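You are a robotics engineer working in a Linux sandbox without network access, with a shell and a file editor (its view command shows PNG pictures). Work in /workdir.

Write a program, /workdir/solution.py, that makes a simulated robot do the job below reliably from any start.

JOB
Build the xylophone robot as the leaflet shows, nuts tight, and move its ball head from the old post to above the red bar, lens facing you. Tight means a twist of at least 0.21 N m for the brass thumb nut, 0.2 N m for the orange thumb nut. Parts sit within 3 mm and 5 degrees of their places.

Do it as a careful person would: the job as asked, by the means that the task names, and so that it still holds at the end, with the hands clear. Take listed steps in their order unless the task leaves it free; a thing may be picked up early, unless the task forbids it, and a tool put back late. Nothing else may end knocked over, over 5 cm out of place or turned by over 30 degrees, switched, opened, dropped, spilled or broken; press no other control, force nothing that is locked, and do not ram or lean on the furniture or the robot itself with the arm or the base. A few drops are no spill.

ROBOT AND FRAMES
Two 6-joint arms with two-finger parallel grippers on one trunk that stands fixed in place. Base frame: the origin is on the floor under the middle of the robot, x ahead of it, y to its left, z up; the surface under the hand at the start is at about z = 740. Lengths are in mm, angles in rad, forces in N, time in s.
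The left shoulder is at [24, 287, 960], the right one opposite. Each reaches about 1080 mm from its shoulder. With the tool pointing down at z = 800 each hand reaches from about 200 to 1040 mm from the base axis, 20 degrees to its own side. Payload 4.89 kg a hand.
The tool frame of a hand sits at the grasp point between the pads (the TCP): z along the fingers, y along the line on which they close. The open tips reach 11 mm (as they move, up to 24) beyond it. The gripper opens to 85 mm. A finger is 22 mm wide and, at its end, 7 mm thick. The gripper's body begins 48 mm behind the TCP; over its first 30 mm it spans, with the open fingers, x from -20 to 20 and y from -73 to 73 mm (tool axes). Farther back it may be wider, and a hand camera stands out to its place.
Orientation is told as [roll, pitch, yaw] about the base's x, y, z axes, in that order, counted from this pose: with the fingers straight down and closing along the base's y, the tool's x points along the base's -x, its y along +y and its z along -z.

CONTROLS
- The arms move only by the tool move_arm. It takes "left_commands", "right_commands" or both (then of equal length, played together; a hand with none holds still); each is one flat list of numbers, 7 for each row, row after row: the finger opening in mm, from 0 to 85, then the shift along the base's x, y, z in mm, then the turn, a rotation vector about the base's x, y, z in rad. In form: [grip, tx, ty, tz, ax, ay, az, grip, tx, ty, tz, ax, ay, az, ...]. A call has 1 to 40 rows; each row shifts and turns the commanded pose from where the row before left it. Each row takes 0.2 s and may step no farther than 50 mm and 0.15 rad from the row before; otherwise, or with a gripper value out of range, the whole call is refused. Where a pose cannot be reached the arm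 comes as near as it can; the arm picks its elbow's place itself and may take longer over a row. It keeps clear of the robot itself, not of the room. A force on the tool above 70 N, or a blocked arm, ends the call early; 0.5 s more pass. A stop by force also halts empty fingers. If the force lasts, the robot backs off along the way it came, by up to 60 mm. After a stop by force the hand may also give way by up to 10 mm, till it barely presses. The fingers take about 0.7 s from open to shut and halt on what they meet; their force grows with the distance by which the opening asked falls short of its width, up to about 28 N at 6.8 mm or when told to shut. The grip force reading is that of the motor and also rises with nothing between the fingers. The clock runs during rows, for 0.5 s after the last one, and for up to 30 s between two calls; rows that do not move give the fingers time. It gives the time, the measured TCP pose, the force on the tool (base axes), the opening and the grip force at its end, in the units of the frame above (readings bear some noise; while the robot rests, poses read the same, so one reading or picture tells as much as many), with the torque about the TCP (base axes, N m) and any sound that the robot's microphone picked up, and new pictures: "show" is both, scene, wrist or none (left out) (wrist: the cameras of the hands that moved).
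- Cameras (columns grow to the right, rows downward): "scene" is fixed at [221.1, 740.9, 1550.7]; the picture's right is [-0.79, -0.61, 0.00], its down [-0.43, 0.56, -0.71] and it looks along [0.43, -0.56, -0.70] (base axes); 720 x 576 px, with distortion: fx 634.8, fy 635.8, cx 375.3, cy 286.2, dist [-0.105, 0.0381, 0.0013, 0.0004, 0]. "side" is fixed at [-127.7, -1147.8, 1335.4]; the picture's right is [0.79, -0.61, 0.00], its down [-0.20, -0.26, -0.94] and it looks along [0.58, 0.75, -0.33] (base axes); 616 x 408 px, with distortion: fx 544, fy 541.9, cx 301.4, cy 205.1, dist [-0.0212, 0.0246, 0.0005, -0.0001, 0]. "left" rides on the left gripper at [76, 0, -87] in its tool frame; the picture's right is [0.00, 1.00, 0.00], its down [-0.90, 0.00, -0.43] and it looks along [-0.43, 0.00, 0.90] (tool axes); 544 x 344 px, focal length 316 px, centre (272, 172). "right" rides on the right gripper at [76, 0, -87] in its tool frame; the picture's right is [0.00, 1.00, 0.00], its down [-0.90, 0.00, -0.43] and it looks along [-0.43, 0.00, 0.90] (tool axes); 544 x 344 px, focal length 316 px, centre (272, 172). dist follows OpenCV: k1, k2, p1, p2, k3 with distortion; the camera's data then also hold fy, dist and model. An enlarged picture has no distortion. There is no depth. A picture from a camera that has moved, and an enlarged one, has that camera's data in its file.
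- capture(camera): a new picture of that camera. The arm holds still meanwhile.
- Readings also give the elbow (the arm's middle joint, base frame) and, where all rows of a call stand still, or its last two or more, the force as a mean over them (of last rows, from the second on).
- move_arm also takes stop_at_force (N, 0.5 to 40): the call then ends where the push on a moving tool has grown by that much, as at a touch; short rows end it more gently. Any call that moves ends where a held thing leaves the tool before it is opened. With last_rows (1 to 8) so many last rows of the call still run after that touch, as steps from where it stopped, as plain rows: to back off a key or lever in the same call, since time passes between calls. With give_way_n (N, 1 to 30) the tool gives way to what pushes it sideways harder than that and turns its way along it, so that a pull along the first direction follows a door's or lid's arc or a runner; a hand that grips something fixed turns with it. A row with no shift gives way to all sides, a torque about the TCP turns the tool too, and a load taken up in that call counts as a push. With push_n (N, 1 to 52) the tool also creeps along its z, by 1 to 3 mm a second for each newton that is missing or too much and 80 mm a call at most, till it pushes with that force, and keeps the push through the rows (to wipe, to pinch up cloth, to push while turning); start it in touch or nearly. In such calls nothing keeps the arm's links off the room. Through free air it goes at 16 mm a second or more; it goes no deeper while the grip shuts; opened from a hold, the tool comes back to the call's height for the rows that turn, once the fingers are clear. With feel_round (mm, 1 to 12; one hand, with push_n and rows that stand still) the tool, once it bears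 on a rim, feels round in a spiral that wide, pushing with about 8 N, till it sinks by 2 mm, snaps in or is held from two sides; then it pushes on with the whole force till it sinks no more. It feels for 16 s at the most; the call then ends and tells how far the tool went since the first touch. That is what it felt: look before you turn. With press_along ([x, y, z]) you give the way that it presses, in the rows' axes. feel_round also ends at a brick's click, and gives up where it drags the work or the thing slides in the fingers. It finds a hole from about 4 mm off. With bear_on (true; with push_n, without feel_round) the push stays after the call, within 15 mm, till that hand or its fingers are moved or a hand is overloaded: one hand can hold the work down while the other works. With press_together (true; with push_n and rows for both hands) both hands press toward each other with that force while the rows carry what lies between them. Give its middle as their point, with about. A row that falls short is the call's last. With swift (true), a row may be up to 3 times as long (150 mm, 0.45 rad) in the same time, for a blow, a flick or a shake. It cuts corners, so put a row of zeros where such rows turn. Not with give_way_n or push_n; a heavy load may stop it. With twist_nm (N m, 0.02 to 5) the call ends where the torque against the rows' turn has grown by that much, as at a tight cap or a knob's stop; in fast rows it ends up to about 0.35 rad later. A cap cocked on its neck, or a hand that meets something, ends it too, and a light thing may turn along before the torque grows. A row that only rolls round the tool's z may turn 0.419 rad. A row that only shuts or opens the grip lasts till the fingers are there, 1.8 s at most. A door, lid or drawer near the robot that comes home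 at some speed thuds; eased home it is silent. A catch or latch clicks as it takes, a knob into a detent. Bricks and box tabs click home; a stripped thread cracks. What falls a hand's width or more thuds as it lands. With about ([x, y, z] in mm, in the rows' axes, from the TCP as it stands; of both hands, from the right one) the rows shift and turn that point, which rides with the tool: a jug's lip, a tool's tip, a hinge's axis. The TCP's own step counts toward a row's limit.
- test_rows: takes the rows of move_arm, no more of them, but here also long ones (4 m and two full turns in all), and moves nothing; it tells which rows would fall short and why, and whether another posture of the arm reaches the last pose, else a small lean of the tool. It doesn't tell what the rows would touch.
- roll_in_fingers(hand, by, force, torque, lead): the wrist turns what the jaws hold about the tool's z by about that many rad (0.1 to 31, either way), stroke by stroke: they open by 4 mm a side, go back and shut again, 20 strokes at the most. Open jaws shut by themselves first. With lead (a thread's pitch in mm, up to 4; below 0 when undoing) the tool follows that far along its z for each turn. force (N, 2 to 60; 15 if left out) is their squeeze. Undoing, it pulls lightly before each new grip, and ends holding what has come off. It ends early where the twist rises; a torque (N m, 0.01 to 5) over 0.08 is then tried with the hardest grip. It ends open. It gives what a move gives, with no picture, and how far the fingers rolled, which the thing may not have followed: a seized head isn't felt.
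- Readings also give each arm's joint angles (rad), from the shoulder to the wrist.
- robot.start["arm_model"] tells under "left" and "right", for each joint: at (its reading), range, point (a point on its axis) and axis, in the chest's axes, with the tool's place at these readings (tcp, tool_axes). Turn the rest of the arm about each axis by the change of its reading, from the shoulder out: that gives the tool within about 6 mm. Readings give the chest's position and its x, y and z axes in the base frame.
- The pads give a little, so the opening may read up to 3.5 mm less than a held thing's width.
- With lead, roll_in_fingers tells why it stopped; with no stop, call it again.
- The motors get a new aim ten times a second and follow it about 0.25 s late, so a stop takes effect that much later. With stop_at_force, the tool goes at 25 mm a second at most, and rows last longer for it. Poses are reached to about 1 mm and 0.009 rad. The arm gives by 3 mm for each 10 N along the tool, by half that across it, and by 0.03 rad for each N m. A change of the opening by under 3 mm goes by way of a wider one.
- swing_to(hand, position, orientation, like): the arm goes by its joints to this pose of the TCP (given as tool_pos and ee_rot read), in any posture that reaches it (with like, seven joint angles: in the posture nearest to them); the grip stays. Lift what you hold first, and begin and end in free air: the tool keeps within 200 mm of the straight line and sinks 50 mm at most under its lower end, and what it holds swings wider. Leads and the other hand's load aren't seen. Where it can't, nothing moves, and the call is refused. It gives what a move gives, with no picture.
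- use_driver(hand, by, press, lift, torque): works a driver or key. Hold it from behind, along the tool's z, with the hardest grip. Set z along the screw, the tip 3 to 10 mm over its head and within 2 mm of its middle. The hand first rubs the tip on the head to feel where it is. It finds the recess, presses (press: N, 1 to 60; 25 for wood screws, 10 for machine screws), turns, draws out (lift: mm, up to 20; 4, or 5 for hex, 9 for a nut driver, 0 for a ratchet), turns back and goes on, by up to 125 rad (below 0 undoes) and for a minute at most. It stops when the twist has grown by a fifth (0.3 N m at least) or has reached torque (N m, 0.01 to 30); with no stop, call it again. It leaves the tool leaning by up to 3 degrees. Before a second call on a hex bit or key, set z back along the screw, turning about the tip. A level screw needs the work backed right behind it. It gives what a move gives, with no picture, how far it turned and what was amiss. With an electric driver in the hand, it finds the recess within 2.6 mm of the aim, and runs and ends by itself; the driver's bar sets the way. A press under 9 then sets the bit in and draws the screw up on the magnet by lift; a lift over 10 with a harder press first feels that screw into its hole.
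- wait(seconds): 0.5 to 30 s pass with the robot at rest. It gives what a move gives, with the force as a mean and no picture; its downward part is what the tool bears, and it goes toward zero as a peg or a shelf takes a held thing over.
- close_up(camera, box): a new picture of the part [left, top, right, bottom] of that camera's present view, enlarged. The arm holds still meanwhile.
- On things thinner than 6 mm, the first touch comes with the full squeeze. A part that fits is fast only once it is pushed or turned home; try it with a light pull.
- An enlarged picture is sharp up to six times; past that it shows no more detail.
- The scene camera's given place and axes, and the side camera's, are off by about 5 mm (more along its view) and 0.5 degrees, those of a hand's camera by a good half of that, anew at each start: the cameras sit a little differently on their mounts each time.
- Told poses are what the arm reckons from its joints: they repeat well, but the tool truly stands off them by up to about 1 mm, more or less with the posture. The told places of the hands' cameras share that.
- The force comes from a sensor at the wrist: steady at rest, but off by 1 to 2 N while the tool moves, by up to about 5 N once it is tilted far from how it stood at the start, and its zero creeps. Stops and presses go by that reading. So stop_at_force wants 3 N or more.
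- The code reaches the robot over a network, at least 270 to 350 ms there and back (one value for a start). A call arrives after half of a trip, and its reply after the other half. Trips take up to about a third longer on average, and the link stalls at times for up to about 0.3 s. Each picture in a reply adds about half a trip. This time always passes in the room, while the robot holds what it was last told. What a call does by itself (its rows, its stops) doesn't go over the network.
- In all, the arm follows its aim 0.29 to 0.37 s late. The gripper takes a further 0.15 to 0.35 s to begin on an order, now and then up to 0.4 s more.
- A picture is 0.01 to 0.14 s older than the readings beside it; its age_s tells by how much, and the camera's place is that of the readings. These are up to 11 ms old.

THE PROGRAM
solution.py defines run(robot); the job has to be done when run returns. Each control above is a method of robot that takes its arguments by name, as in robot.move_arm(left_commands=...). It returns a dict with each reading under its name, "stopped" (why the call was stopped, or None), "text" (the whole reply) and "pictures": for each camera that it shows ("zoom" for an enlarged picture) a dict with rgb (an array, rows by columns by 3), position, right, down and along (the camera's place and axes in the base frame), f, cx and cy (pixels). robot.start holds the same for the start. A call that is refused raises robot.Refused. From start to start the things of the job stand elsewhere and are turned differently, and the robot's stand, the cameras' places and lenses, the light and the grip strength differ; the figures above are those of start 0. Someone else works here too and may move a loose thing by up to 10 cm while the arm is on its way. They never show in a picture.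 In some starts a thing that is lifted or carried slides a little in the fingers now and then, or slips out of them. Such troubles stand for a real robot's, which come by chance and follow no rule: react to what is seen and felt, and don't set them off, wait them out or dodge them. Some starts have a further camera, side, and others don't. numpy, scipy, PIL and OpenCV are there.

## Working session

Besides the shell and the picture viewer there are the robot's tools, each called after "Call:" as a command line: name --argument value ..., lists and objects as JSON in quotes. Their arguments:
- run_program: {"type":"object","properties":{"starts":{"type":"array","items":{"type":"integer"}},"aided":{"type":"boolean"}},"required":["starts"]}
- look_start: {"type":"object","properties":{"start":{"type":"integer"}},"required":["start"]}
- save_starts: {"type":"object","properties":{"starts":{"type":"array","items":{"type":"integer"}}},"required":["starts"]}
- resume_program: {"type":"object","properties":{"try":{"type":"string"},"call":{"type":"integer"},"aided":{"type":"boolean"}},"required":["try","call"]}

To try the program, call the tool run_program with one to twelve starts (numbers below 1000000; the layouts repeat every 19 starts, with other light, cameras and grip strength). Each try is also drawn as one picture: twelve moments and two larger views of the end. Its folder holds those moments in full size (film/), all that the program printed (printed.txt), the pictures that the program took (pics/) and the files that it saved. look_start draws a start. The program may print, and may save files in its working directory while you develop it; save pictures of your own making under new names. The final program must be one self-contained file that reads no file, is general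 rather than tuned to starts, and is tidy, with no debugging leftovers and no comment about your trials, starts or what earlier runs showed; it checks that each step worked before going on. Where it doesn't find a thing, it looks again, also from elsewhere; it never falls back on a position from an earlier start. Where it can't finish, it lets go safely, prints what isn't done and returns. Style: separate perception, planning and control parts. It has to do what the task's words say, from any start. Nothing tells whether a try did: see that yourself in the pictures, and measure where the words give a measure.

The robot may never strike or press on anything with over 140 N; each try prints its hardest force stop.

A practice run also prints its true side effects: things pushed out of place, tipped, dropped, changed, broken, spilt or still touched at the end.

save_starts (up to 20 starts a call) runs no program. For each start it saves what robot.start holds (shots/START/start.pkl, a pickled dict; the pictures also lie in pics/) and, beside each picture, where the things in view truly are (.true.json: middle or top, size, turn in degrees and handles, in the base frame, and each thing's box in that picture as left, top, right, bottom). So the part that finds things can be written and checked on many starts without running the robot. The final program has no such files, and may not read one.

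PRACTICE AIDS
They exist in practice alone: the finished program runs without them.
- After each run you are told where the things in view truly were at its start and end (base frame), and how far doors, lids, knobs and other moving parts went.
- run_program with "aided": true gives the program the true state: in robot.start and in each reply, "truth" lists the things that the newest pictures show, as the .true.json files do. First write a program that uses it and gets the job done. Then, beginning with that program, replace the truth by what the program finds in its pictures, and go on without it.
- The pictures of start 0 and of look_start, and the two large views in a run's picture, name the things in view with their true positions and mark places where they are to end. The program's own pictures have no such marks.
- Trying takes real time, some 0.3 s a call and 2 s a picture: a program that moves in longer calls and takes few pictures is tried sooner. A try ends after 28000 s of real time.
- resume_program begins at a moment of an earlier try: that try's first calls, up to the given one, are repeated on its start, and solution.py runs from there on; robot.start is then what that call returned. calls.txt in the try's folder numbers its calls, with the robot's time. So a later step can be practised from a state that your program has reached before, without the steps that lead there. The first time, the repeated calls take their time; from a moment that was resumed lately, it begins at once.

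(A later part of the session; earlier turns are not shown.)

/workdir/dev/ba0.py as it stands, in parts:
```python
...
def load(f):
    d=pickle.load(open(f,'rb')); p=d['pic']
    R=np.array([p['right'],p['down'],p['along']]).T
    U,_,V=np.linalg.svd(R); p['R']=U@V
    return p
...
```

```bash
cd /workdir; cat dev/lib1.py; cat solution.py | tail -80; cat dev/mont.py; cat dev/pr.sh; ls shots/0 shots/0/pics; cat shots/0/pics/*left*.true.json | head -120
```

```text
import numpy as np, cv2, pickle
from scipy.spatial.transform import Rotation as Rot
R0=np.diag([-1.,1.,-1.])
def rot(rpy): return Rot.from_euler('xyz',rpy)
def tip(w): return 24.5-57.15+np.sqrt(57.15**2-(w/2-5.4)**2)
class Bot:
    def __init__(s,robot):
        s.r=robot; s.last=robot.start
        s.grip={h:(85. if robot.start[h+'_gripper_width']>80 else 0 if robot.start[h+'_grip_force']>10 else robot.start[h+'_gripper_width']) for h in('left','right')}
    def show(s,h,r,tag=''):
        s.last=r
        print(tag,h,r['time'],'p',r[h+'_tool_pos'],'r',r[h+'_ee_rot'],'F',r[h+'_contact_force'],'M',r[h+'_ft_torque'],'w',r[h+'_gripper_width'],r[h+'_grip_force'],'stop',r['stopped'],{k:v for k,v in r.items() if not k.startswith(('left','right','chest')) and k not in('text','pictures','truth','time','stopped')})
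        ex=[l for l in r['text'].split('\n') if not l.startswith(('left','right','chest','time'))]
        if ex: print('    TEXT',ex)
    def go(s,h,p=None,rpy=None,grip=None,step=45,hold=0,d=None,**kw):
        p0=np.array(s.last[h+'_tool_pos']); Ra=rot(s.last[h+'_ee_rot'])
        if d is None: d=np.zeros(3) if p is None else np.array(p,float)-p0
        d=np.array(d,float); R=Ra if rpy is None else rot(rpy)
        if grip is not None: s.grip[h]=grip
        w=(R*Ra.inv()).as_rotvec()
        n=int(max(1,np.ceil(np.linalg.norm(d)/step),np.ceil(np.linalg.norm(w)/0.14)))
        rows=[s.grip[h],*(d/n),*(w/n)]*n+[s.grip[h],0,0,0,0,0,0]*hold
        r=s.r.move_arm(**{h+'_commands':[float(x) for x in rows]},**kw)
        s.show(h,r,f'go {p} {np.round(d,1)} {kw}'); return r
    def wait(s,h,t=0.5): s.show(h,s.r.wait(seconds=t),'wait')
    def pix(s,pic,P):
        d=np.array(P)-pic['position']; z=d@pic['along']
        return np.array([pic['cx']+pic['f']*(d@pic['right'])/z,pic['cy']+pic['f']*(d@pic['down'])/z])
    def shot(s,h,name):
        r=s.r.capture(camera=h); p=r['pictures'][h]; s.save(name,p,h); return p
    def save(s,name,p,h):
        pickle.dump(dict(pic=p,pos=s.last.get(h+'_tool_pos'),rpy=s.last.get(h+'_ee_rot'),w=s.last.get(h+'_gripper_width')),open(name+'.pkl','wb'))
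        cv2.imwrite(name+'.png',p['rgb'][:,:,::-1])
    def zoom(s,h,P,rad,name):
        R=rot(s.last[h+'_ee_rot']).as_matrix()@R0
        full=dict(position=np.array(s.last[h+'_tool_pos'])+R@[76,0,-87],right=R@[0,1,0],down=R@[-.9026,0,-.4305],along=R@[-.4305,0,.9026],f=316,cx=272,cy=172)
        c=s.pix(full,P); z=(np.array(P)-full['position'])@full['along']
        H,W=344,544
        hh=min(172,max(rad*full['f']/z,H/12)); hw=hh*W/H
        c=np.clip(c,[hw,hh],[W-hw,H-hh])
        r=s.r.close_up(camera=h,box=[float(c[0]-hw),float(c[1]-hh),float(c[0]+hw),float(c[1]+hh)])
        p=r['pictures']['zoom']; s.save(name,p,h); return p
    def held(s,h,name,dz=20,rad=35):
        R=rot(s.last[h+'_ee_rot']).as_matrix()@R0
        s.zoom(h,np.array(s.last[h+'_tool_pos'])+R[:,2]*dz,rad,name)
    def aim(s,h,P,dist,rpy,v=120,**kw):
        R=rot(rpy).as_matrix()@R0
        d=np.array([-.43,0,.903])+(v-172)/316*np.array([-.903,0,-.43]); d/=np.linalg.norm(d)
        cam=np.array(P)-dist*(R@d)
        s.go(h,cam-R@np.array([76,0,-87.]),rpy,**kw)
import numpy as np, cv2, pickle
from scipy.spatial.transform import Rotation as Rot
R0=np.diag([-1.,1.,-1.])
def rot(rpy): return Rot.from_euler('xyz',rpy)
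def tip(w): return 24.5-57.15+np.sqrt(57.15**2-(w/2-5.4)**2)
class Bot:
    def __init__(s,robot):
        s.r=robot; s.last=robot.start
        s.grip={h:(85. if robot.start[h+'_gripper_width']>80 else 0 if robot.start[h+'_grip_force']>10 else robot.start[h+'_gripper_width']) for h in('left','right')}
    def show(s,h,r,tag=''):
        s.last=r
        print(tag,h,r['time'],'p',r[h+'_tool_pos'],'r',r[h+'_ee_rot'],'F',r[h+'_contact_force'],'M',r[h+'_ft_torque'],'w',r[h+'_gripper_width'],r[h+'_grip_force'],'stop',r['stopped'],{k:v for k,v in r.items() if not k.startswith(('left','right','chest')) and k not in('text','pictures','truth','time','stopped')})
        ex=[l for l in r['text'].split('\n') if not l.startswith(('left','right','chest','time'))]
        if ex: print('    TEXT',ex)
    def go(s,h,p=None,rpy=None,grip=None,step=45,hold=0,d=None,**kw):
        p0=np.array(s.last[h+'_tool_pos']); Ra=rot(s.last[h+'_ee_rot'])
        if d is None: d=np.zeros(3) if p is None else np.array(p,float)-p0
        d=np.array(d,float); R=Ra if rpy is None else rot(rpy)
        if grip is not None: s.grip[h]=grip
        w=(R*Ra.inv()).as_rotvec()
        n=int(max(1,np.ceil(np.linalg.norm(d)/step),np.ceil(np.linalg.norm(w)/0.14)))
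        rows=[s.grip[h],*(d/n),*(w/n)]*n+[s.grip[h],0,0,0,0,0,0]*hold
        r=s.r.move_arm(**{h+'_commands':[float(x) for x in rows]},**kw)
        s.show(h,r,f'go {p} {np.round(d,1)} {kw}'); return r
    def wait(s,h,t=0.5): s.show(h,s.r.wait(seconds=t),'wait')
    def pix(s,pic,P):
        d=np.array(P)-pic['position']; z=d@pic['along']
        return np.array([pic['cx']+pic['f']*(d@pic['right'])/z,pic['cy']+pic['f']*(d@pic['down'])/z])
    def shot(s,h,name):
        r=s.r.capture(camera=h); p=r['pictures'][h]; s.save(name,p,h); return p
    def save(s,name,p,h):
        pickle.dump(dict(pic=p,pos=s.last.get(h+'_tool_pos'),rpy=s.last.get(h+'_ee_rot'),w=s.last.get(h+'_gripper_width')),open(name+'.pkl','wb'))
        cv2.imwrite(name+'.png',p['rgb'][:,:,::-1])
    def zoom(s,h,P,rad,name):
        R=rot(s.last[h+'_ee_rot']).as_matrix()@R0
        full=dict(position=np.array(s.last[h+'_tool_pos'])+R@[76,0,-87],right=R@[0,1,0],down=R@[-.9026,0,-.4305],along=R@[-.4305,0,.9026],f=316,cx=272,cy=172)
        c=s.pix(full,P); z=(np.array(P)-full['position'])@full['along']
        H,W=344,544
        hh=min(172,max(rad*full['f']/z,H/12)); hw=hh*W/H
        c=np.clip(c,[hw,hh],[W-hw,H-hh])
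        r=s.r.close_up(camera=h,box=[float(c[0]-hw),float(c[1]-hh),float(c[0]+hw),float(c[1]+hh)])
        p=r['pictures']['zoom']; s.save(name,p,h); return p
    def held(s,h,name,dz=20,rad=35):
        R=rot(s.last[h+'_ee_rot']).as_matrix()@R0
        s.zoom(h,np.array(s.last[h+'_tool_pos'])+R[:,2]*dz,rad,name)
    def aim(s,h,P,dist,rpy,v=120,**kw):
        R=rot(rpy).as_matrix()@R0
        d=np.array([-.43,0,.903])+(v-172)/316*np.array([-.903,0,-.43]); d/=np.linalg.norm(d)
        cam=np.array(P)-dist*(R@d)
        s.go(h,cam-R@np.array([76,0,-87.]),rpy,**kw)
def run(robot):
    b=Bot(robot); h='right'
    x,y=664.2,-163.6
    for mode in range(3):
      for dx,dy in [(1.8,0),(0,-1.8),(-1.3,1.3)]:
        print('OFFSET',mode,dx,dy)
        b.go(h,[x+dx,y+dy,887],[0,0,-np.pi/4-0.01]); b.go(h,[x+dx,y+dy,887],[0,0,-np.pi/4-0.01])
        try:
          if mode==0: r=b.go(h,d=[0,0,-20],stop_at_force=8,give_way_n=1.5,step=2)
          if mode==1:
            r=b.go(h,d=[0,0,-20],stop_at_force=4,step=2); b.go(h,push_n=10,give_way_n=1.5,hold=10)
          if mode==2:
            r=b.go(h,d=[0,0,-20],stop_at_force=4,step=2); b.go(h,push_n=10,hold=10)
        except robot.Refused as e: print('refused',e)
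        b.wait(h)
        b.go(h,d=[0,0,25],step=5)
    b.held(h,'after',20,45)
import sys,cv2,numpy as np
def mont(files,cols,out,scale=1,rot=False,label=True):
    ims=[cv2.imread(f) if isinstance(f,str) else f for f in files]
    if rot: ims=[i[::-1,::-1].copy() for i in ims]
    if scale!=1: ims=[cv2.resize(i,None,fx=scale,fy=scale,interpolation=cv2.INTER_AREA if scale<1 else cv2.INTER_CUBIC) for i in ims]
    h=max(i.shape[0] for i in ims);w=max(i.shape[1] for i in ims)
    rows=(len(ims)+cols-1)//cols
    M=np.zeros((rows*h,cols*w,3),np.uint8)
    for k,i in enumerate(ims):
        M[k//cols*h:k//cols*h+i.shape[0],k%cols*w:k%cols*w+i.shape[1]]=i
        if label and isinstance(files[k],str): cv2.putText(M,'/'.join(files[k].split('/')[-3:])[-34:],(k%cols*w+3,k//cols*h+12),0,0.4,(0,255,255),1)
    cv2.imwrite(out,M)
if __name__=='__main__':
    a=sys.argv
    mont(a[4:],int(a[1]),'/tmp/v.png',float(a[2]),a[3]=='r')
sed 's/np.float64//g; s/stop None {}//; s/^go \[[^]]*\]/go/; s/^go None/go/; s/stop stopped in row \([0-9]*\).*as was asked.*/FORCESTOP/; s/ right / /; s/ left / /; s/; the commanded pose is now.*//; s/stop stopped in row [0-9]* ([a-z]* *hand)//' | grep -v 'TEXT \[' | cut -c1-260
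shots/0:
pics
start.pkl

shots/0/pics:
000_left.json
000_left.png
000_left.true.json
000_right.json
000_right.png
000_right.true.json
000_scene.json
000_scene.png
000_scene.true.json
000_side.json
000_side.png
000_side.true.json
{"time_s": 0.0, "things": [{"name": "neck column", "centre": [796.0, -100.0, 767.0], "size": [32.0, 32.0, 55.0], "yaw": 95.0, "tilt": 0, "foot_top_z": [740.0, 795.0], "box": [104, 228, 125, 244]}, {"name": "lower neck link", "centre": [724.0, -340.0, 758.0], "size": [115.0, 28.0, 36.0], "yaw": -100.0, "tilt": 0, "foot_top_z": [740.0, 776.0], "box": [0, 187, 13, 206]}, {"name": "upper neck link", "centre": [468.0, -219.0, 758.0], "size": [115.0, 28.0, 37.0], "yaw": 35.0, "tilt": 0, "foot_top_z": [740.0, 777.0], "box": [0, 20, 32, 65]}, {"name": "head collar", "centre": [854.0, -477.0, 746.0], "size": [28.0, 28.0, 12.0], "yaw": -106.0, "tilt": 0, "foot_top_z": [740.0, 752.0]}, {"name": "ball head", "centre": [740.0, -221.0, 832.0], "size": [56.0, 58.0, 52.0], "yaw": 180.0, "tilt": 0, "foot_top_z": [806.0, 857.0], "box": [0, 211, 37, 251]}, {"name": "striker carriage", "centre": [885.0, 444.0, 755.0], "size": [28.0, 61.0, 31.0], "yaw": 137.0, "tilt": 0, "foot_top_z": [740.0, 771.0]}, {"name": "striker solenoid", "centre": [791.0, 103.0, 760.0], "size": [18.0, 18.0, 41.0], "yaw": 140.0, "tilt": 0, "foot_top_z": [740.0, 781.0], "box": [234, 229, 246, 241]}, {"name": "striker mallet", "centre": [647.0, 215.0, 757.0], "size": [22.0, 21.0, 125.0], "yaw": -92.0, "tilt": 90, "foot_top_z": [744.0, 770.0], "box": [305, 113, 321, 189]}, {"name": "striker carriage", "centre": [367.0, 315.0, 755.0], "size": [28.0, 61.0, 31.0], "yaw": 115.0, "tilt": 0, "foot_top_z": [740.0, 771.0]}, {"name": "striker solenoid", "centre": [760.0, 174.0, 760.0], "size": [18.0, 18.0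, 41.0], "yaw": -57.0, "tilt": 0, "foot_top_z": [740.0, 781.0], "box": [277, 206, 288, 226]}, {"name": "striker mallet", "centre": [649.0, 277.0, 757.0], "size": [22.0, 21.0, 125.0], "yaw": -92.0, "tilt": 90, "foot_top_z": [744.0, 770.0], "box": [343, 115, 364, 191]}, {"name": "striker carriage", "centre": [678.0, 403.0, 755.0], "size": [28.0, 61.0, 31.0], "yaw": -73.0, "tilt": 0, "foot_top_z": [740.0, 771.0], "box": [413, 149, 442, 195]}, {"name": "striker solenoid", "centre": [749.0, 269.0, 760.0], "size": [18.0, 18.0, 41.0], "yaw": 153.0, "tilt": 0, "foot_top_z": [740.0, 781.0], "box": [332, 200, 347, 221]}, {"name": "striker mallet", "centre": [652.0, 339.0, 757.0], "size": [22.0, 21.0, 125.0], "yaw": -92.0, "tilt": 90, "foot_top_z": [744.0, 770.0], "box": [381, 116, 406, 192]}, {"name": "brass thumb nut", "centre": [627.0, -420.0, 747.0], "size": [30.0, 30.0, 15.0], "yaw": -157.0, "tilt": 0, "foot_top_z": [740.0, 755.0]}, {"name": "orange thumb nut", "centre": [699.0, -509.0, 747.0], "size": [26.0, 26.0, 15.0], "yaw": -49.0, "tilt": 0, "foot_top_z": [740.0, 755.0]}]}
```

View /workdir/start0/pics/000_scene.png

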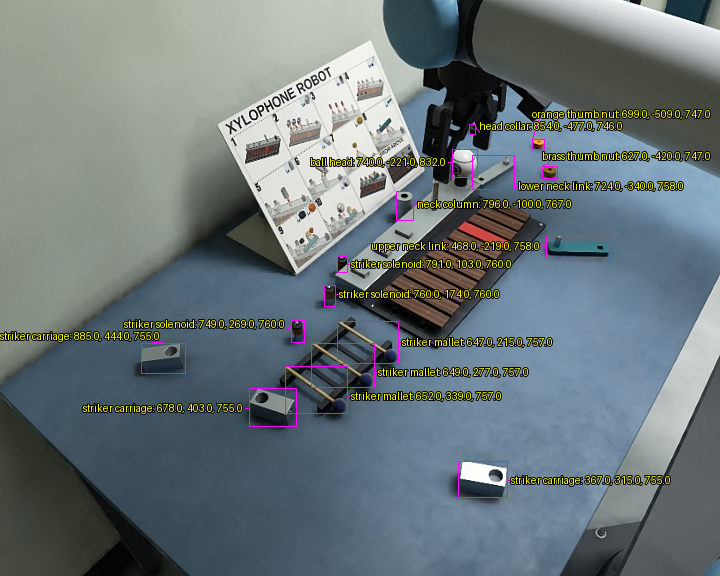

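```bash
cd /workdir; python3 dev/mont.py 4 0.85 n shots/{0,1,2,3,4,5,6,7}/pics/000_left.png shots/{0,1,2,3,4,5,6,7}/pics/000_right.png; python3 -c "
import pickle
for s in range(19):
    d=pickle.load(open(f'shots/{s}/start.pkl','rb'))
    print(s,d['left_tool_pos'],d['right_tool_pos'],d['left_ee_rot'],d['right_ee_rot'],d['chest position'],list(d['pictures']),[round(d['pictures'][h]['f']) for h in ('left','right')])
print(d.keys())
print(d['arm_model'])
print({k:v for k,v in d['pictures']['left'].items() if k!='rgb'})
print({k:v for k,v in d['pictures']['scene'].items() if k!='rgb'})
"; python3 -c "
import pickle
print(pickle.load(open('/workdir/dev/base_left.pkl','rb')))
print(pickle.load(open('/workdir/dev/base_right.pkl','rb')))
"
```

```text
0 [539.7, 153.0, 1120.0] [551.8, -363.7, 1030.7] [0.0, 0.0, 0.002] [0.0, 0.0, 0.0] [-0.1, 0.0, 960.1] ['scene', 'right', 'left', 'side'] [316, 316]
1 [527.4, 191.0, 1058.4] [519.3, -213.3, 1056.2] [-0.002, 0.0, 0.0] [-0.002, -0.002, -0.002] [-0.1, -0.1, 959.9] ['scene', 'right', 'left', 'side'] [316, 316]
2 [556.9, 289.4, 1051.7] [544.2, -131.6, 1114.4] [0.0, 0.0, 0.001] [0.0, 0.002, 0.0] [0.0, -0.0, 959.9] ['scene', 'right', 'left', 'side'] [316, 316]
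3 [525.6, 195.5, 1135.0] [546.4, -326.8, 1065.3] [0.0, 0.0, 0.0] [0.0, 0.0, 0.0] [-0.1, 0.0, 960.0] ['scene', 'right', 'left', 'side'] [316, 316]
4 [523.2, 200.4, 1058.5] [528.2, -187.4, 1056.0] [-0.002, -0.002, 0.0] [0.001, 0.001, 0.0] [0.0, -0.0, 960.0] ['scene', 'right', 'left', 'side'] [316, 316]
5 [587.5, 242.0, 1139.5] [595.6, -266.2, 1049.3] [0.0, 0.0, -0.002] [0.0, 0.0, 0.0] [0.1, 0.1, 959.8] ['scene', 'right', 'left', 'side'] [316, 316]
6 [587.0, 240.5, 1046.1] [633.0, -218.1, 1066.9] [0.0, 0.0, 0.0] [0.0, 0.0, -0.002] [0.1, -0.0, 960.0] ['scene', 'right', 'left', 'side'] [316, 316]
7 [590.4, 214.4, 1064.8] [564.6, -310.8, 1046.8] [0.0, 0.0, 0.0] [0.0, 0.0, 0.0] [-0.0, -0.0, 960.1] ['scene', 'right', 'left', 'side'] [316, 316]
8 [572.2, 226.0, 1038.3] [683.1, -404.9, 1043.0] [0.002, -0.004, -0.002] [-0.002, 0.0, -0.002] [0.1, -0.1, 960.1] ['scene', 'right', 'left', 'side'] [316, 316]
9 [498.7, 255.9, 1073.6] [525.4, -194.5, 1109.9] [0.0, 0.0, -0.002] [0.0, 0.0, 0.0] [-0.1, 0.0, 960.0] ['scene', 'right', 'left', 'side'] [316, 316]
10 [531.6, 177.9, 1056.4] [629.7, -249.2, 1085.8] [0.0, 0.0, -0.002] [0.0, 0.0, -0.002] [0.0, -0.0, 959.9] ['scene', 'right', 'left', 'side'] [316, 316]
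11 [585.0, 206.5, 1053.7] [496.2, -260.0, 1115.4] [0.0, 0.0, 0.0] [0.002, -0.002, -0.001] [-0.0, 0.0, 960.0] ['scene', 'right', 'left', 'side'] [316, 316]
12 [662.8, 228.8, 1030.1] [499.2, -255.1, 1084.2] [0.0, 0.0, -0.002] [0.0, 0.0, -0.002] [0.1, -0.0, 960.0] ['scene', 'right', 'left', 'side'] [316, 316]
13 [501.4, 251.2, 1134.8] [534.5, -169.0, 1051.9] [0.0, 0.0, -0.003] [0.0, 0.0, -0.002] [0.1, 0.0, 959.8] ['scene', 'right', 'left', 'side'] [316, 316]
14 [588.5, 383.0, 1040.5] [545.3, -130.4, 1099.6] [0.0, 0.0, -0.001] [0.002, -0.002, -0.002] [0.0, -0.1, 960.1] ['scene', 'right', 'left', 'side'] [316, 316]
15 [621.4, 444.1, 1056.2] [554.9, -76.7, 1107.7] [0.0, 0.002, 0.0] [0.0, 0.0, 0.002] [-0.0, 0.2, 959.9] ['scene', 'right', 'left', 'side'] [316, 316]
16 [607.0, 267.4, 1077.0] [513.0, -225.8, 1135.4] [-0.002, -0.002, -0.004] [0.002, 0.002, -0.002] [0.0, -0.1, 960.0] ['scene', 'right', 'left', 'side'] [316, 316]
17 [508.0, 237.2, 1104.6] [509.8, -232.1, 1119.7] [0.0, 0.0, 0.0] [0.002, 0.0, 0.0] [-0.0, 0.1, 960.0] ['scene', 'right', 'left', 'side'] [316, 316]
18 [535.1, 262.8, 1130.7] [651.5, -339.1, 1118.8] [0.0, 0.0, 0.0] [0.0, 0.0, -0.002] [0.0, -0.0, 959.9] ['scene', 'right', 'left', 'side'] [316, 316]
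dict_keys(['stopped', 'text', 'time', 'left_tool_pos', 'left_ee_rot', 'left_contact_force', 'left_ft_torque', 'left_gripper_width', 'left_grip_force', 'left_joint angles', 'left_elbow', 'right_tool_pos', 'right_ee_rot', 'right_contact_force', 'right_ft_torque', 'right_gripper_width', 'right_grip_force', 'right_joint angles', 'right_elbow', 'chest position', 'chest axes', 'pictures', 'arm_model'])
{'left': {'at': [0.048, -0.02374, 0.0, 1.6256, 1.60186, 1.57062, 0.04817], 'range': [[-2.96706, 2.96706], [-1.65806, 1.95477], [0.0, 0.0], [0.03491, 2.86234], [-1.15192, 4.76475], [-2.96706, 2.96706], [-3.05433, 3.05433]], 'point': [[60.0, 420.0, 0.0], [53.4, 282.2, 0.0], [53.4, 282.2, 0.0], [49.6, 413.5, 424.9], [441.0, 394.7, 412.7], [434.9, 267.8, 412.7], [534.8, 263.0, 312.7]], 'axis': [[0.0, 0.0, -1.0], [0.048, 0.9988, 0.0], [0.0, 0.0, 0.0], [0.048, 0.9988, 0.0], [-0.048, -0.9988, 0.0], [0.9988, -0.048, 0.0], [0.0, 0.0001, 1.0]], 'slides': [False, False, False, False, False, False, False], 'tcp': [534.8, 263.0, 170.7], 'tool_axes': [[-1.0, -0.0002, 0.0], [-0.0002, 1.0, -0.0001], [0.0, -0.0001, -1.0]]}, 'right': {'at': [-0.09006, 0.21363, 0.0, 1.39452, 1.60902, 1.57115, -0.08936], 'range': [[-2.96706, 2.96706], [-1.65806, 1.95477], [0.0, 0.0], [0.03491, 2.86234], [-1.15192, 4.76475], [-2.96706, 2.96706], [-3.05433, 3.05433]], 'point': [[60.0, -420.0, 0.0], [72.4, -282.6, 0.0], [72.4, -282.6, 0.0], [150.4, -421.1, 415.3], [540.5, -456.4, 400.7], [552.0, -329.9, 400.7], [651.6, -338.9, 300.7]], 'axis': [[0.0, 0.0, 1.0], [0.09, 0.9959, 0.0], [0.0, 0.0, 0.0], [0.09, 0.9959, 0.0], [-0.09, -0.9959, 0.0], [-0.9959, 0.09, -0.0008], [0.0008, -0.0003, -1.0]], 'slides': [False, False, False, False, False, False, False], 'tcp': [651.7, -339.0, 158.7], 'tool_axes': [[-1.0, 0.0007, -0.0008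], [0.0007, 1.0, -0.0003], [0.0008, -0.0003, -1.0]]}}
{'position': array([ 458.8,  262.7, 1216.9]), 'right': array([-1.e-04,  1.e+00, -1.e-03]), 'down': array([9.017e-01, 6.000e-04, 4.325e-01]), 'along': array([ 4.325e-01, -8.000e-04, -9.017e-01]), 'f': 316.0, 'cx': 272.0, 'cy': 172.0, 'age_s': 0.119}
{'position': array([ 915.6, -689.9, 1552.6]), 'right': array([0.9045, 0.4264, 0.    ]), 'down': array([ 0.312 , -0.6619, -0.6816]), 'along': array([-0.2906,  0.6165, -0.7318]), 'f': 471.7, 'cx': 375.3, 'cy': 286.2, 'fy': 472.4, 'dist': array([-0.105 ,  0.0381,  0.0013,  0.0004,  0.    ]), 'model': 'radial', 'age_s': 0.106}
({'x': np.float64(736.2754380408376), 'y': np.float64(-115.51014899338334), 'yaw': np.float64(0.0026811589825105502), 'nr': 2, 'nx': np.float64(-114.06940026056586), 'ny': np.float64(0.0308303871694008), 'gap': np.float64(55.6984104981258), 'pitch': np.float64(32.85890224636745), 'nz': np.float64(32.648341393227305), 'bw': np.float64(65.66733955909834), 'bx': np.float64(2.738031666236463), 'by0': np.float64(-116.51815702314491), 'by1': np.float64(264.40366483141173), 'bz': np.float64(38.60237126540405), 'tx': np.float64(2.105749578231618), 'ty': np.float64(98.98131688978741), 'tp': np.float64(66.04493325089571), 'tl': np.float64(31.991418257113907), 'tw': np.float64(14.033659582407669), 'tz1': np.float64(46.1681428307359), 'tz2': np.float64(47.990722317003346), 'tc': np.float64(1.172454849594113), 'pw': np.float64(9.986403277131114), 'pa': np.float64(0.7811671855503153), 'pz1': np.float64(103.77499033185764), 'pz2': np.float64(105.61599721206309), 'pw2': np.float64(7.597368626741442), 'sr': np.float64(3.936862754922127), 'sz': np.float64(119.50278417947695), 'sr2': np.float64(3.0055844618152388), 'orad': np.float64(12.815541043877683), 'ox': np.float64(4.056444160231674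), 'oy': np.float64(-105.34604908963831), 'hz': np.float64(88.58668564901903), 'hr': np.float64(27.83361180286192)}, array([-0.1597776 , -0.12925721,  1.55378961, -0.00242181,  0.00820007,
       -0.00434889]))
({'x': np.float64(736.1501680983907), 'y': np.float64(-115.10636446838603), 'yaw': np.float64(0.0017444201416201078), 'nr': 2, 'nx': np.float64(-113.83122658186213), 'ny': np.float64(-0.026156445288141483), 'gap': np.float64(55.76263693040483), 'pitch': np.float64(32.86096678440485), 'nz': np.float64(33.42696947634889), 'bw': np.float64(65.68518658426585), 'bx': np.float64(2.8059500302161036), 'by0': np.float64(-127.80822192368521), 'by1': np.float64(254.72925856609487), 'bz': np.float64(39.65656826632999), 'tx': np.float64(2.214080393842059), 'ty': np.float64(98.93492066937395), 'tp': np.float64(65.98923676919975), 'tl': np.float64(31.968819569735068), 'tw': np.float64(14.02462085736102), 'tz1': np.float64(47.078494410612045), 'tz2': np.float64(48.95164835185911), 'tc': np.float64(1.172454849594113), 'pw': np.float64(9.937736470742584), 'pa': np.float64(0.7811671855503153), 'pz1': np.float64(104.74013882020522), 'pz2': np.float64(106.66593793825787), 'pw2': np.float64(7.597368626741442), 'sr': np.float64(3.9277271297861955), 'sz': np.float64(120.48346524786704), 'sr2': np.float64(3.0055844618152388), 'orad': np.float64(12.815541043877683), 'ox': np.float64(4.056444160231674), 'oy': np.float64(-105.34604908963831), 'hz': np.float64(88.58668564901903), 'hr': np.float64(27.83361180286192)}, array([ 3.22064116e-01,  4.85158867e-01,  2.87024049e+00, -3.22320705e-03,
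       -1.50869136e-03, -2.80263289e-03]))
```

View /tmp/v.png

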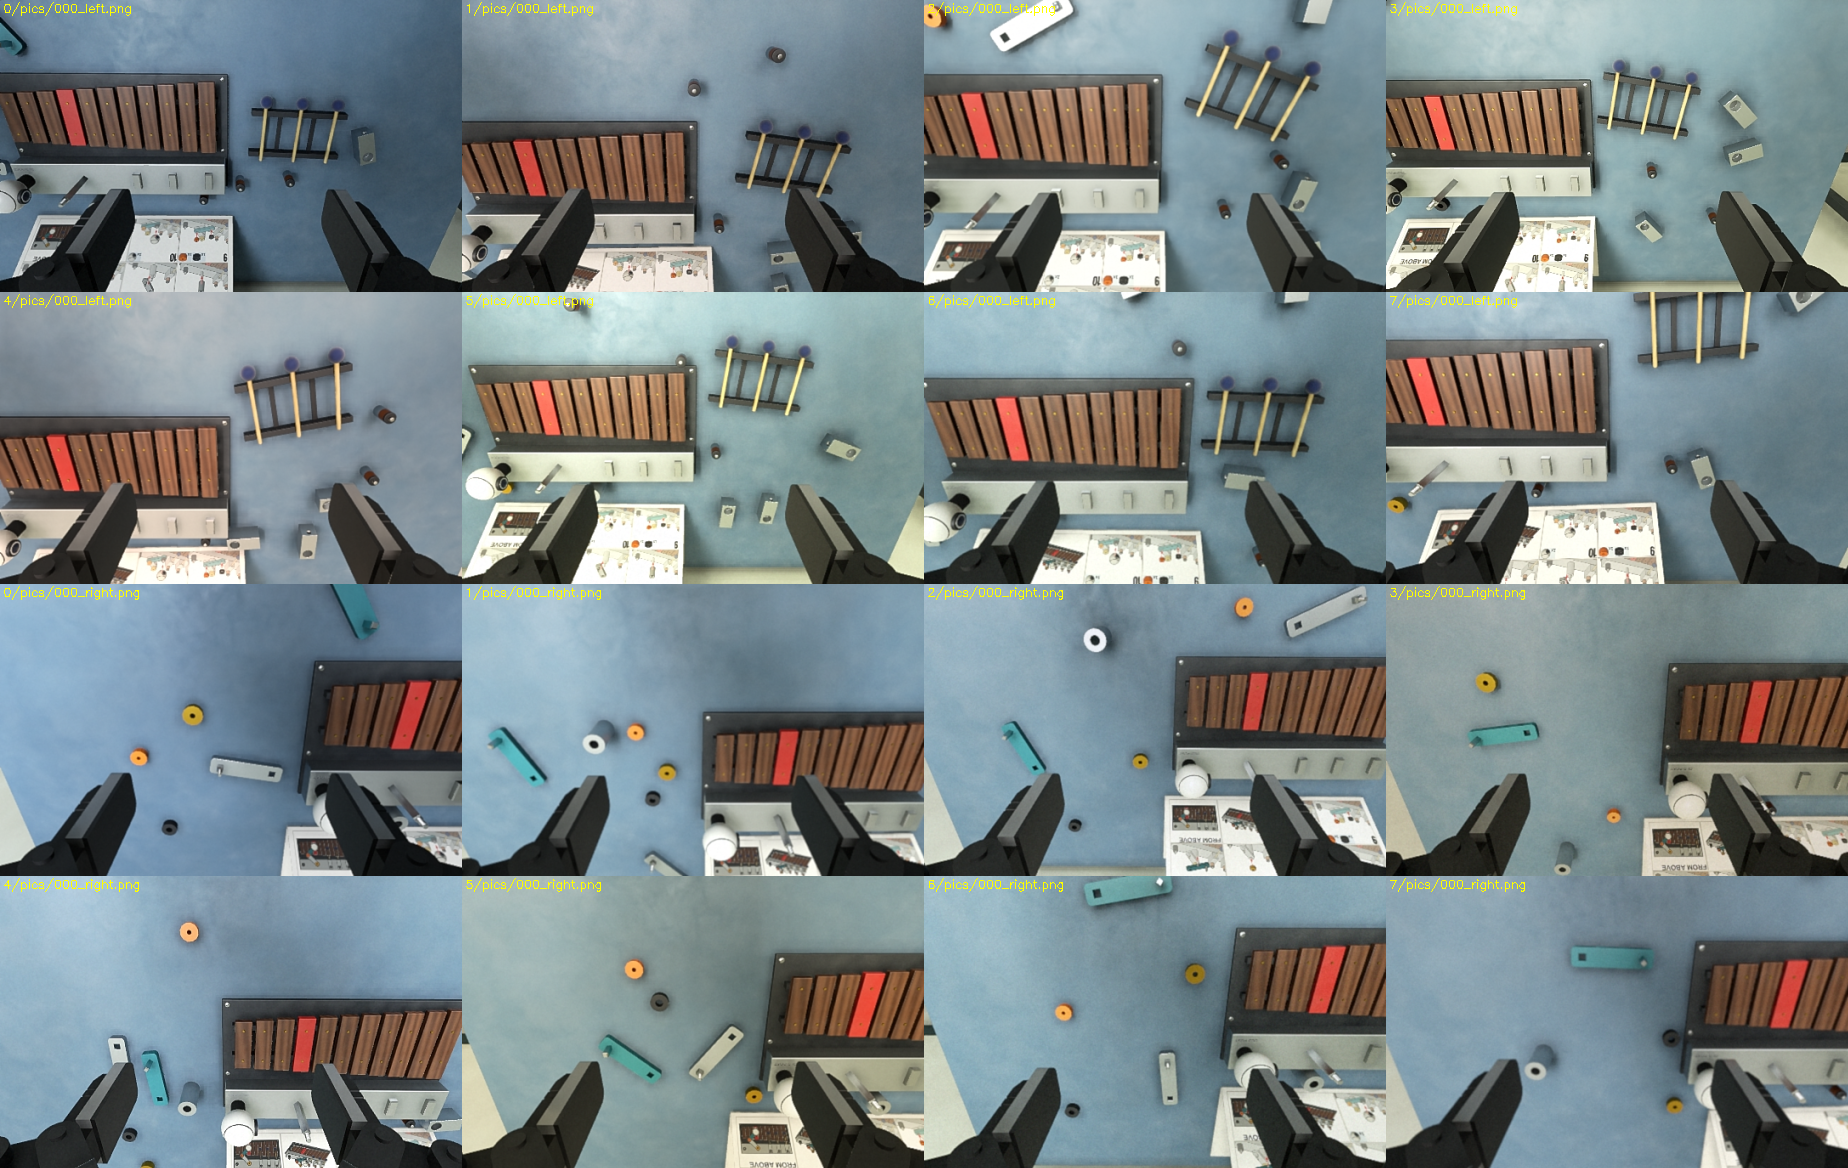

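```bash
cd /workdir; cat > dev/truth.py <<'E'
import json,glob,numpy as np
def things(s):
    T={}
    for f in sorted(glob.glob(f'/workdir/shots/{s}/pics/*.true.json')):
        for t in json.load(open(f))['things']:
            T[(t['name'],tuple(t['centre']))]=t
    return list(T.values())
SH={'neck column':'column','lower neck link':'lower','upper neck link':'upper','head collar':'collar','ball head':'head','striker carriage':'carriage','striker solenoid':'solenoid','striker mallet':'mallet','brass thumb nut':'brass','orange thumb nut':'orange'}
if __name__=='__main__':
  for s in range(19):
    T=things(s); h=[t for t in T if t['name']=='ball head'][0]; p=np.array(h['centre'][:2])+[-3.8,105.7]
    print(s,len(T),np.round(p),' '.join(f"{SH[t['name']][:3]}({t['centre'][0]-p[0]:.0f},{t['centre'][1]-p[1]:.0f}"+(f",{t['yaw']:.0f})" if SH[t['name']] in('carriage','lower','upper','mallet') else ')') for t in sorted(T,key=lambda t:t['name']) if t['name']!='ball head'))
E
python3 dev/truth.py; cat runs/009_start0/calls.txt | head -20; ls runs/009_start0 | head -40
```

```text
0 16 [ 736. -115.] bra(-109,-305) col(118,-362) low(-12,-225,-100) col(60,15) ora(-37,-394) car(149,559,137) car(-369,430,115) car(-58,518,-73) mal(-89,330,-92) mal(-87,392,-92) mal(-84,454,-92) sol(55,218) sol(24,289) sol(13,384) upp(-268,-104,35)
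1 16 [786. -65.] bra(-76,-197) col(-13,-226) low(181,-207,-139) col(-155,-297) ora(-154,-244) car(191,447,110) car(82,438,-172) car(49,556,102) mal(-130,362,-99) mal(-121,423,-99) mal(-112,485,-99) sol(-243,259) sol(-288,370) sol(7,304) upp(-102,-451,-156)
2 16 [736.  35.] bra(15,-198) col(189,-350) low(-254,92,116) col(-217,-257) ora(-261,-35) car(131,530,21) car(8,499,-99) car(-284,454,85) mal(-187,338,-109) mal(-167,397,-109) mal(-147,455,-109) sol(-55,453) sol(67,68) sol(43,375) upp(-8,-423,-159)
3 16 [ 736. -115.] bra(-158,-415) col(79,-68) low(-337,-28,-57) col(207,-322) ora(110,-221) car(-135,525,136) car(-50,551,-160) car(136,380,129) mal(-160,306,-99) mal(-150,367,-99) mal(-139,428,-99) sol(76,69) sol(103,516) sol(-12,378) upp(-67,-407,-83)
4 16 [786. -65.] bra(215,-306) col(116,-331) low(-58,-316,0) col(-2,-196) ora(-289,-180) car(60,289,-174) car(69,412,-88) car(-33,450,-174) mal(-206,300,-78) mal(-218,361,-78) mal(-231,422,-78) sol(52,218) sol(-195,498) sol(-85,499) upp(-27,-259,-175)
5 16 [786. -15.] bra(69,-143) col(-112,-306) low(-19,-216,-38) col(58,58) ora(-165,-339) car(135,333,85) car(123,423,-96) car(-30,548,-21) mal(-175,316,-97) mal(-167,378,-97) mal(-160,439,-97) sol(-280,73) sol(-196,238) sol(-23,303) upp(-6,-360,-132)
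6 16 [786.  35.] bra(-120,-192) col(160,-416) low(81,-227,-175) col(55,11) ora(-55,-400) car(-320,172,-70) car(-22,353,-9) car(-315,375,95) mal(-130,308,-92) mal(-128,370,-92) mal(-125,432,-92) sol(-230,239) sol(161,412) sol(-326,299) upp(-237,-289,99)
7 16 [736. -65.] bra(108,-139) col(-32,-157) low(-330,14,168) col(-1,-370) ora(-362,-49) car(-250,526,-140) car(25,423,-67) car(-357,306,-25) mal(-210,327,-84) mal(-216,389,-84) mal(-222,451,-84) sol(-327,132) sol(15,368) sol(63,136) upp(-163,-252,88)
8 16 [ 786. -165.] bra(-146,-383) col(-121,-225) low(100,-378,-33) col(-204,-56) ora(-329,-49) car(-44,506,4) car(86,556,17) car(116,361,81) mal(-109,300,-93) mal(-106,362,-93) mal(-103,424,-93) sol(-281,237) sol(11,551) sol(-192,473) upp(-71,-284,-176)
9 16 [786. -65.] bra(62,-327) col(82,-118) low(22,-231,79) col(-159,-340) ora(85,-249) car(26,336,9) car(228,436,108) car(-292,208,-129) mal(-149,343,-109) mal(-128,401,-109) mal(-108,460,-109) sol(83,111) sol(-7,461) sol(-11,424) upp(-81,-266,-89)
10 16 [736. -15.] bra(-120,-458) col(-39,-360) low(-241,-173,-75) col(70,-305) ora(-103,-207) car(54,340,62) car(-36,547,-56) car(-339,490,-41) mal(-139,347,-110) mal(-117,405,-110) mal(-96,463,-110) sol(-227,230) sol(207,315) sol(90,396) upp(-4,-196,-140)
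11 16 [ 736. -115.] bra(2,-197) col(103,-162) low(65,-447,-54) col(79,-27) ora(-119,-440) car(55,540,-150) car(48,296,0) car(-152,532,168) mal(-82,332,-91) mal(-81,394,-91) mal(-80,456,-91) sol(69,209) sol(-11,512) sol(-213,401) upp(-27,-308,-48)
12 16 [ 736. -115.] bra(147,-233) col(-107,-299) low(-56,-219,-171) col(55,-180) ora(65,-432) car(-20,603,-15) car(-19,376,47) car(-152,591,3) mal(-215,328,-88) mal(-217,390,-88) mal(-219,452,-88) sol(134,508) sol(80,494) sol(-301,170) upp(-210,-196,-46)
13 16 [736. -15.] bra(29,-196) col(-9,-448) low(-226,-240,-110) col(-150,-229) ora(148,-200) car(246,448,-153) car(-370,228,75) car(1,457,62) mal(-134,341,-92) mal(-132,402,-92) mal(-129,464,-92) sol(-4,401) sol(-255,286) sol(-79,599) upp(-21,-347,-24)
14 16 [736. -15.] bra(-12,-157) col(55,-77) low(-193,-185,5) col(-70,-220) ora(-287,-11) car(60,36,-168) car(-125,516,-82) car(14,339,167) mal(-103,313,-79) mal(-114,374,-79) mal(-126,434,-79) sol(33,476) sol(-273,309) sol(62,307) upp(126,-348,94)
15 16 [786.  85.] bra(25,-456) col(-119,-226) low(-327,-59,131) col(-114,-335) ora(158,-340) car(-293,176,140) car(-83,528,101) car(120,479,-119) mal(-266,280,-95) mal(-261,342,-95) mal(-256,404,-95) sol(-270,548) sol(43,297) sol(-104,315) upp(-223,-133,98)
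16 16 [736. -15.] bra(43,-311) col(-158,-339) low(-15,-204,20) col(230,-290) ora(-330,-210) car(60,407,-119) car(-306,421,64) car(-129,532,-48) mal(-99,327,-71) mal(-120,386,-71) mal(-140,444,-71) sol(-203,98) sol(-26,572) sol(62,122) upp(-212,-114,-101)
17 16 [836. -15.] bra(113,-371) col(20,-235) low(-82,-240,111) col(25,-297) ora(21,-370) car(61,313,-102) car(-84,524,-95) car(204,377,159) mal(-260,298,-104) mal(-245,359,-104) mal(-230,419,-104) sol(136,302) sol(-61,366) sol(50,195) upp(141,-237,-12)
18 16 [ 736. -115.] bra(-138,-257) col(78,-169) low(-16,-243,56) col(173,-291) ora(-211,-86) car(1,300,9) car(-81,532,-28) car(76,398,166) mal(-127,307,-78) mal(-141,367,-78) mal(-154,428,-78) sol(-305,422) sol(121,325) sol(11,392) upp(-272,-205,123)
1 2.8 s move_arm
2 6.6 s move_arm
3 8.3 s move_arm
4 10.5 s move_arm
5 13.0 s move_arm
6 15.0 s move_arm
7 15.3 s close_up
8 17.0 s move_arm
9 18.3 s move_arm
10 19.5 s move_arm
11 19.9 s close_up
12 26.0 s move_arm
13 28.3 s move_arm
14 30.5 s move_arm
15 32.5 s move_arm
16 34.3 s move_arm
17 36.0 s move_arm
18 38.2 s move_arm
19 39.6 s move_arm
20 40.0 s close_up
br_above.pkl
br_above.png
br_done.pkl
br_done.png
br_held.pkl
br_held.png
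calls.txt
col_above.pkl
col_above.png
col_done.pkl
col_done.png
col_held.pkl
col_held.png
colu_above.pkl
colu_above.png
colu_done.pkl
colu_done.png
colu_held.pkl
colu_held.png
end.pkl
end.png
film
film.png
head_above.pkl
head_above.png
head_done.pkl
head_done.png
head_held.pkl
head_held.png
low_above.pkl
low_above.png
low_done.pkl
low_done.png
low_held.pkl
low_held.png
or_above.pkl
or_above.png
or_done.pkl
or_done.png
or_held.pkl
```

```bash
cd /workdir; ls runs/00{5,6,7,8}_start0/*.pkl | sed 's/runs.//; s/_start0//; s/.pkl//' | tr '\n' ' '; python3 dev/mont.py 3 1.1 r runs/005_start0/v{0,1,2,3,4,5}_head.png runs/009_start0/{head_above,head_held,col_above,col_held,head_done,col_done}.png
```

```text
005/v0_a 005/v0_b 005/v0_full 005/v0_head 005/v0_post 005/v0_ten 005/v1_a 005/v1_b 005/v1_full 005/v1_head 005/v1_post 005/v1_ten 005/v2_a 005/v2_b 005/v2_full 005/v2_head 005/v2_post 005/v2_ten 005/v3_a 005/v3_b 005/v3_full 005/v3_head 005/v3_post 005/v3_ten 005/v4_a 005/v4_b 005/v4_full 005/v4_head 005/v4_post 005/v4_ten 005/v5_a 005/v5_b 005/v5_full 005/v5_head 005/v5_post 005/v5_ten 005/v6_a 005/v6_b 005/v6_full 005/v6_head 005/v6_post 005/v6_ten 006/br0_full 006/br0_z 006/br1_full 006/br1_z 006/car0_full 006/car0_z 006/car1_full 006/car1_z 006/car2_full 006/car2_z 006/car3_full 006/car3_z 006/col0_full 006/col0_z 006/col1_full 006/col1_z 006/low0_full 006/low0_hole 006/low0_stud 006/low0_z 006/low1_full 006/low1_hole 006/low1_stud 006/low1_z 006/low2_full 006/low2_hole 006/low2_stud 006/low2_z 006/mal0_ball 006/mal0_full 006/mal0_tip 006/mal0_z 006/mal1_ball 006/mal1_full 006/mal1_tip 006/mal1_z 006/mal2_ball 006/mal2_full 006/mal2_tip 006/mal2_z 006/or0_full 006/or0_z 006/or1_full 006/or1_z 006/sol0_full 006/sol0_z 006/sol1_full 006/sol1_z 006/up0_full 006/up0_hole 006/up0_stud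 006/up0_z 006/up1_full 006/up1_hole 006/up1_stud 006/up1_z 006/up2_full 006/up2_hole 006/up2_stud 006/up2_z 007/gfront0 007/gfront18 007/gfront30 007/gfront45 007/gfront6 007/gfront60 007/gfront85 007/gown0 007/gown18 007/gown30 007/gown45 007/gown6 007/gown60 007/gown85 007/gside 007/left0_a 007/left0_full 007/left0_post 007/left0_ten 007/left1_a 007/left1_full 007/left1_post 007/left1_ten 007/left2_a 007/left2_full 007/left2_post 007/left2_ten 007/left3_a 007/left3_full 007/left3_post 007/left3_ten 007/left4_a 007/left4_full 007/left4_post 007/left4_ten 007/right0_a 007/right0_full 007/right0_post 007/right0_ten 007/right1_a 007/right1_full 007/right1_post 007/right1_ten 007/right2_a 007/right2_full 007/right2_post 007/right2_ten 007/right3_a 007/right3_full 007/right3_post 007/right3_ten 007/right4_a 007/right4_full 007/right4_post 007/right4_ten 008/car_above 008/car_done 008/car_held 008/car_held2 008/car_in 008/car_under 008/mal_before 008/mal_done 008/mal_held 008/sol_above 008/sol_done 008/sol_held 008/sol_in 
```

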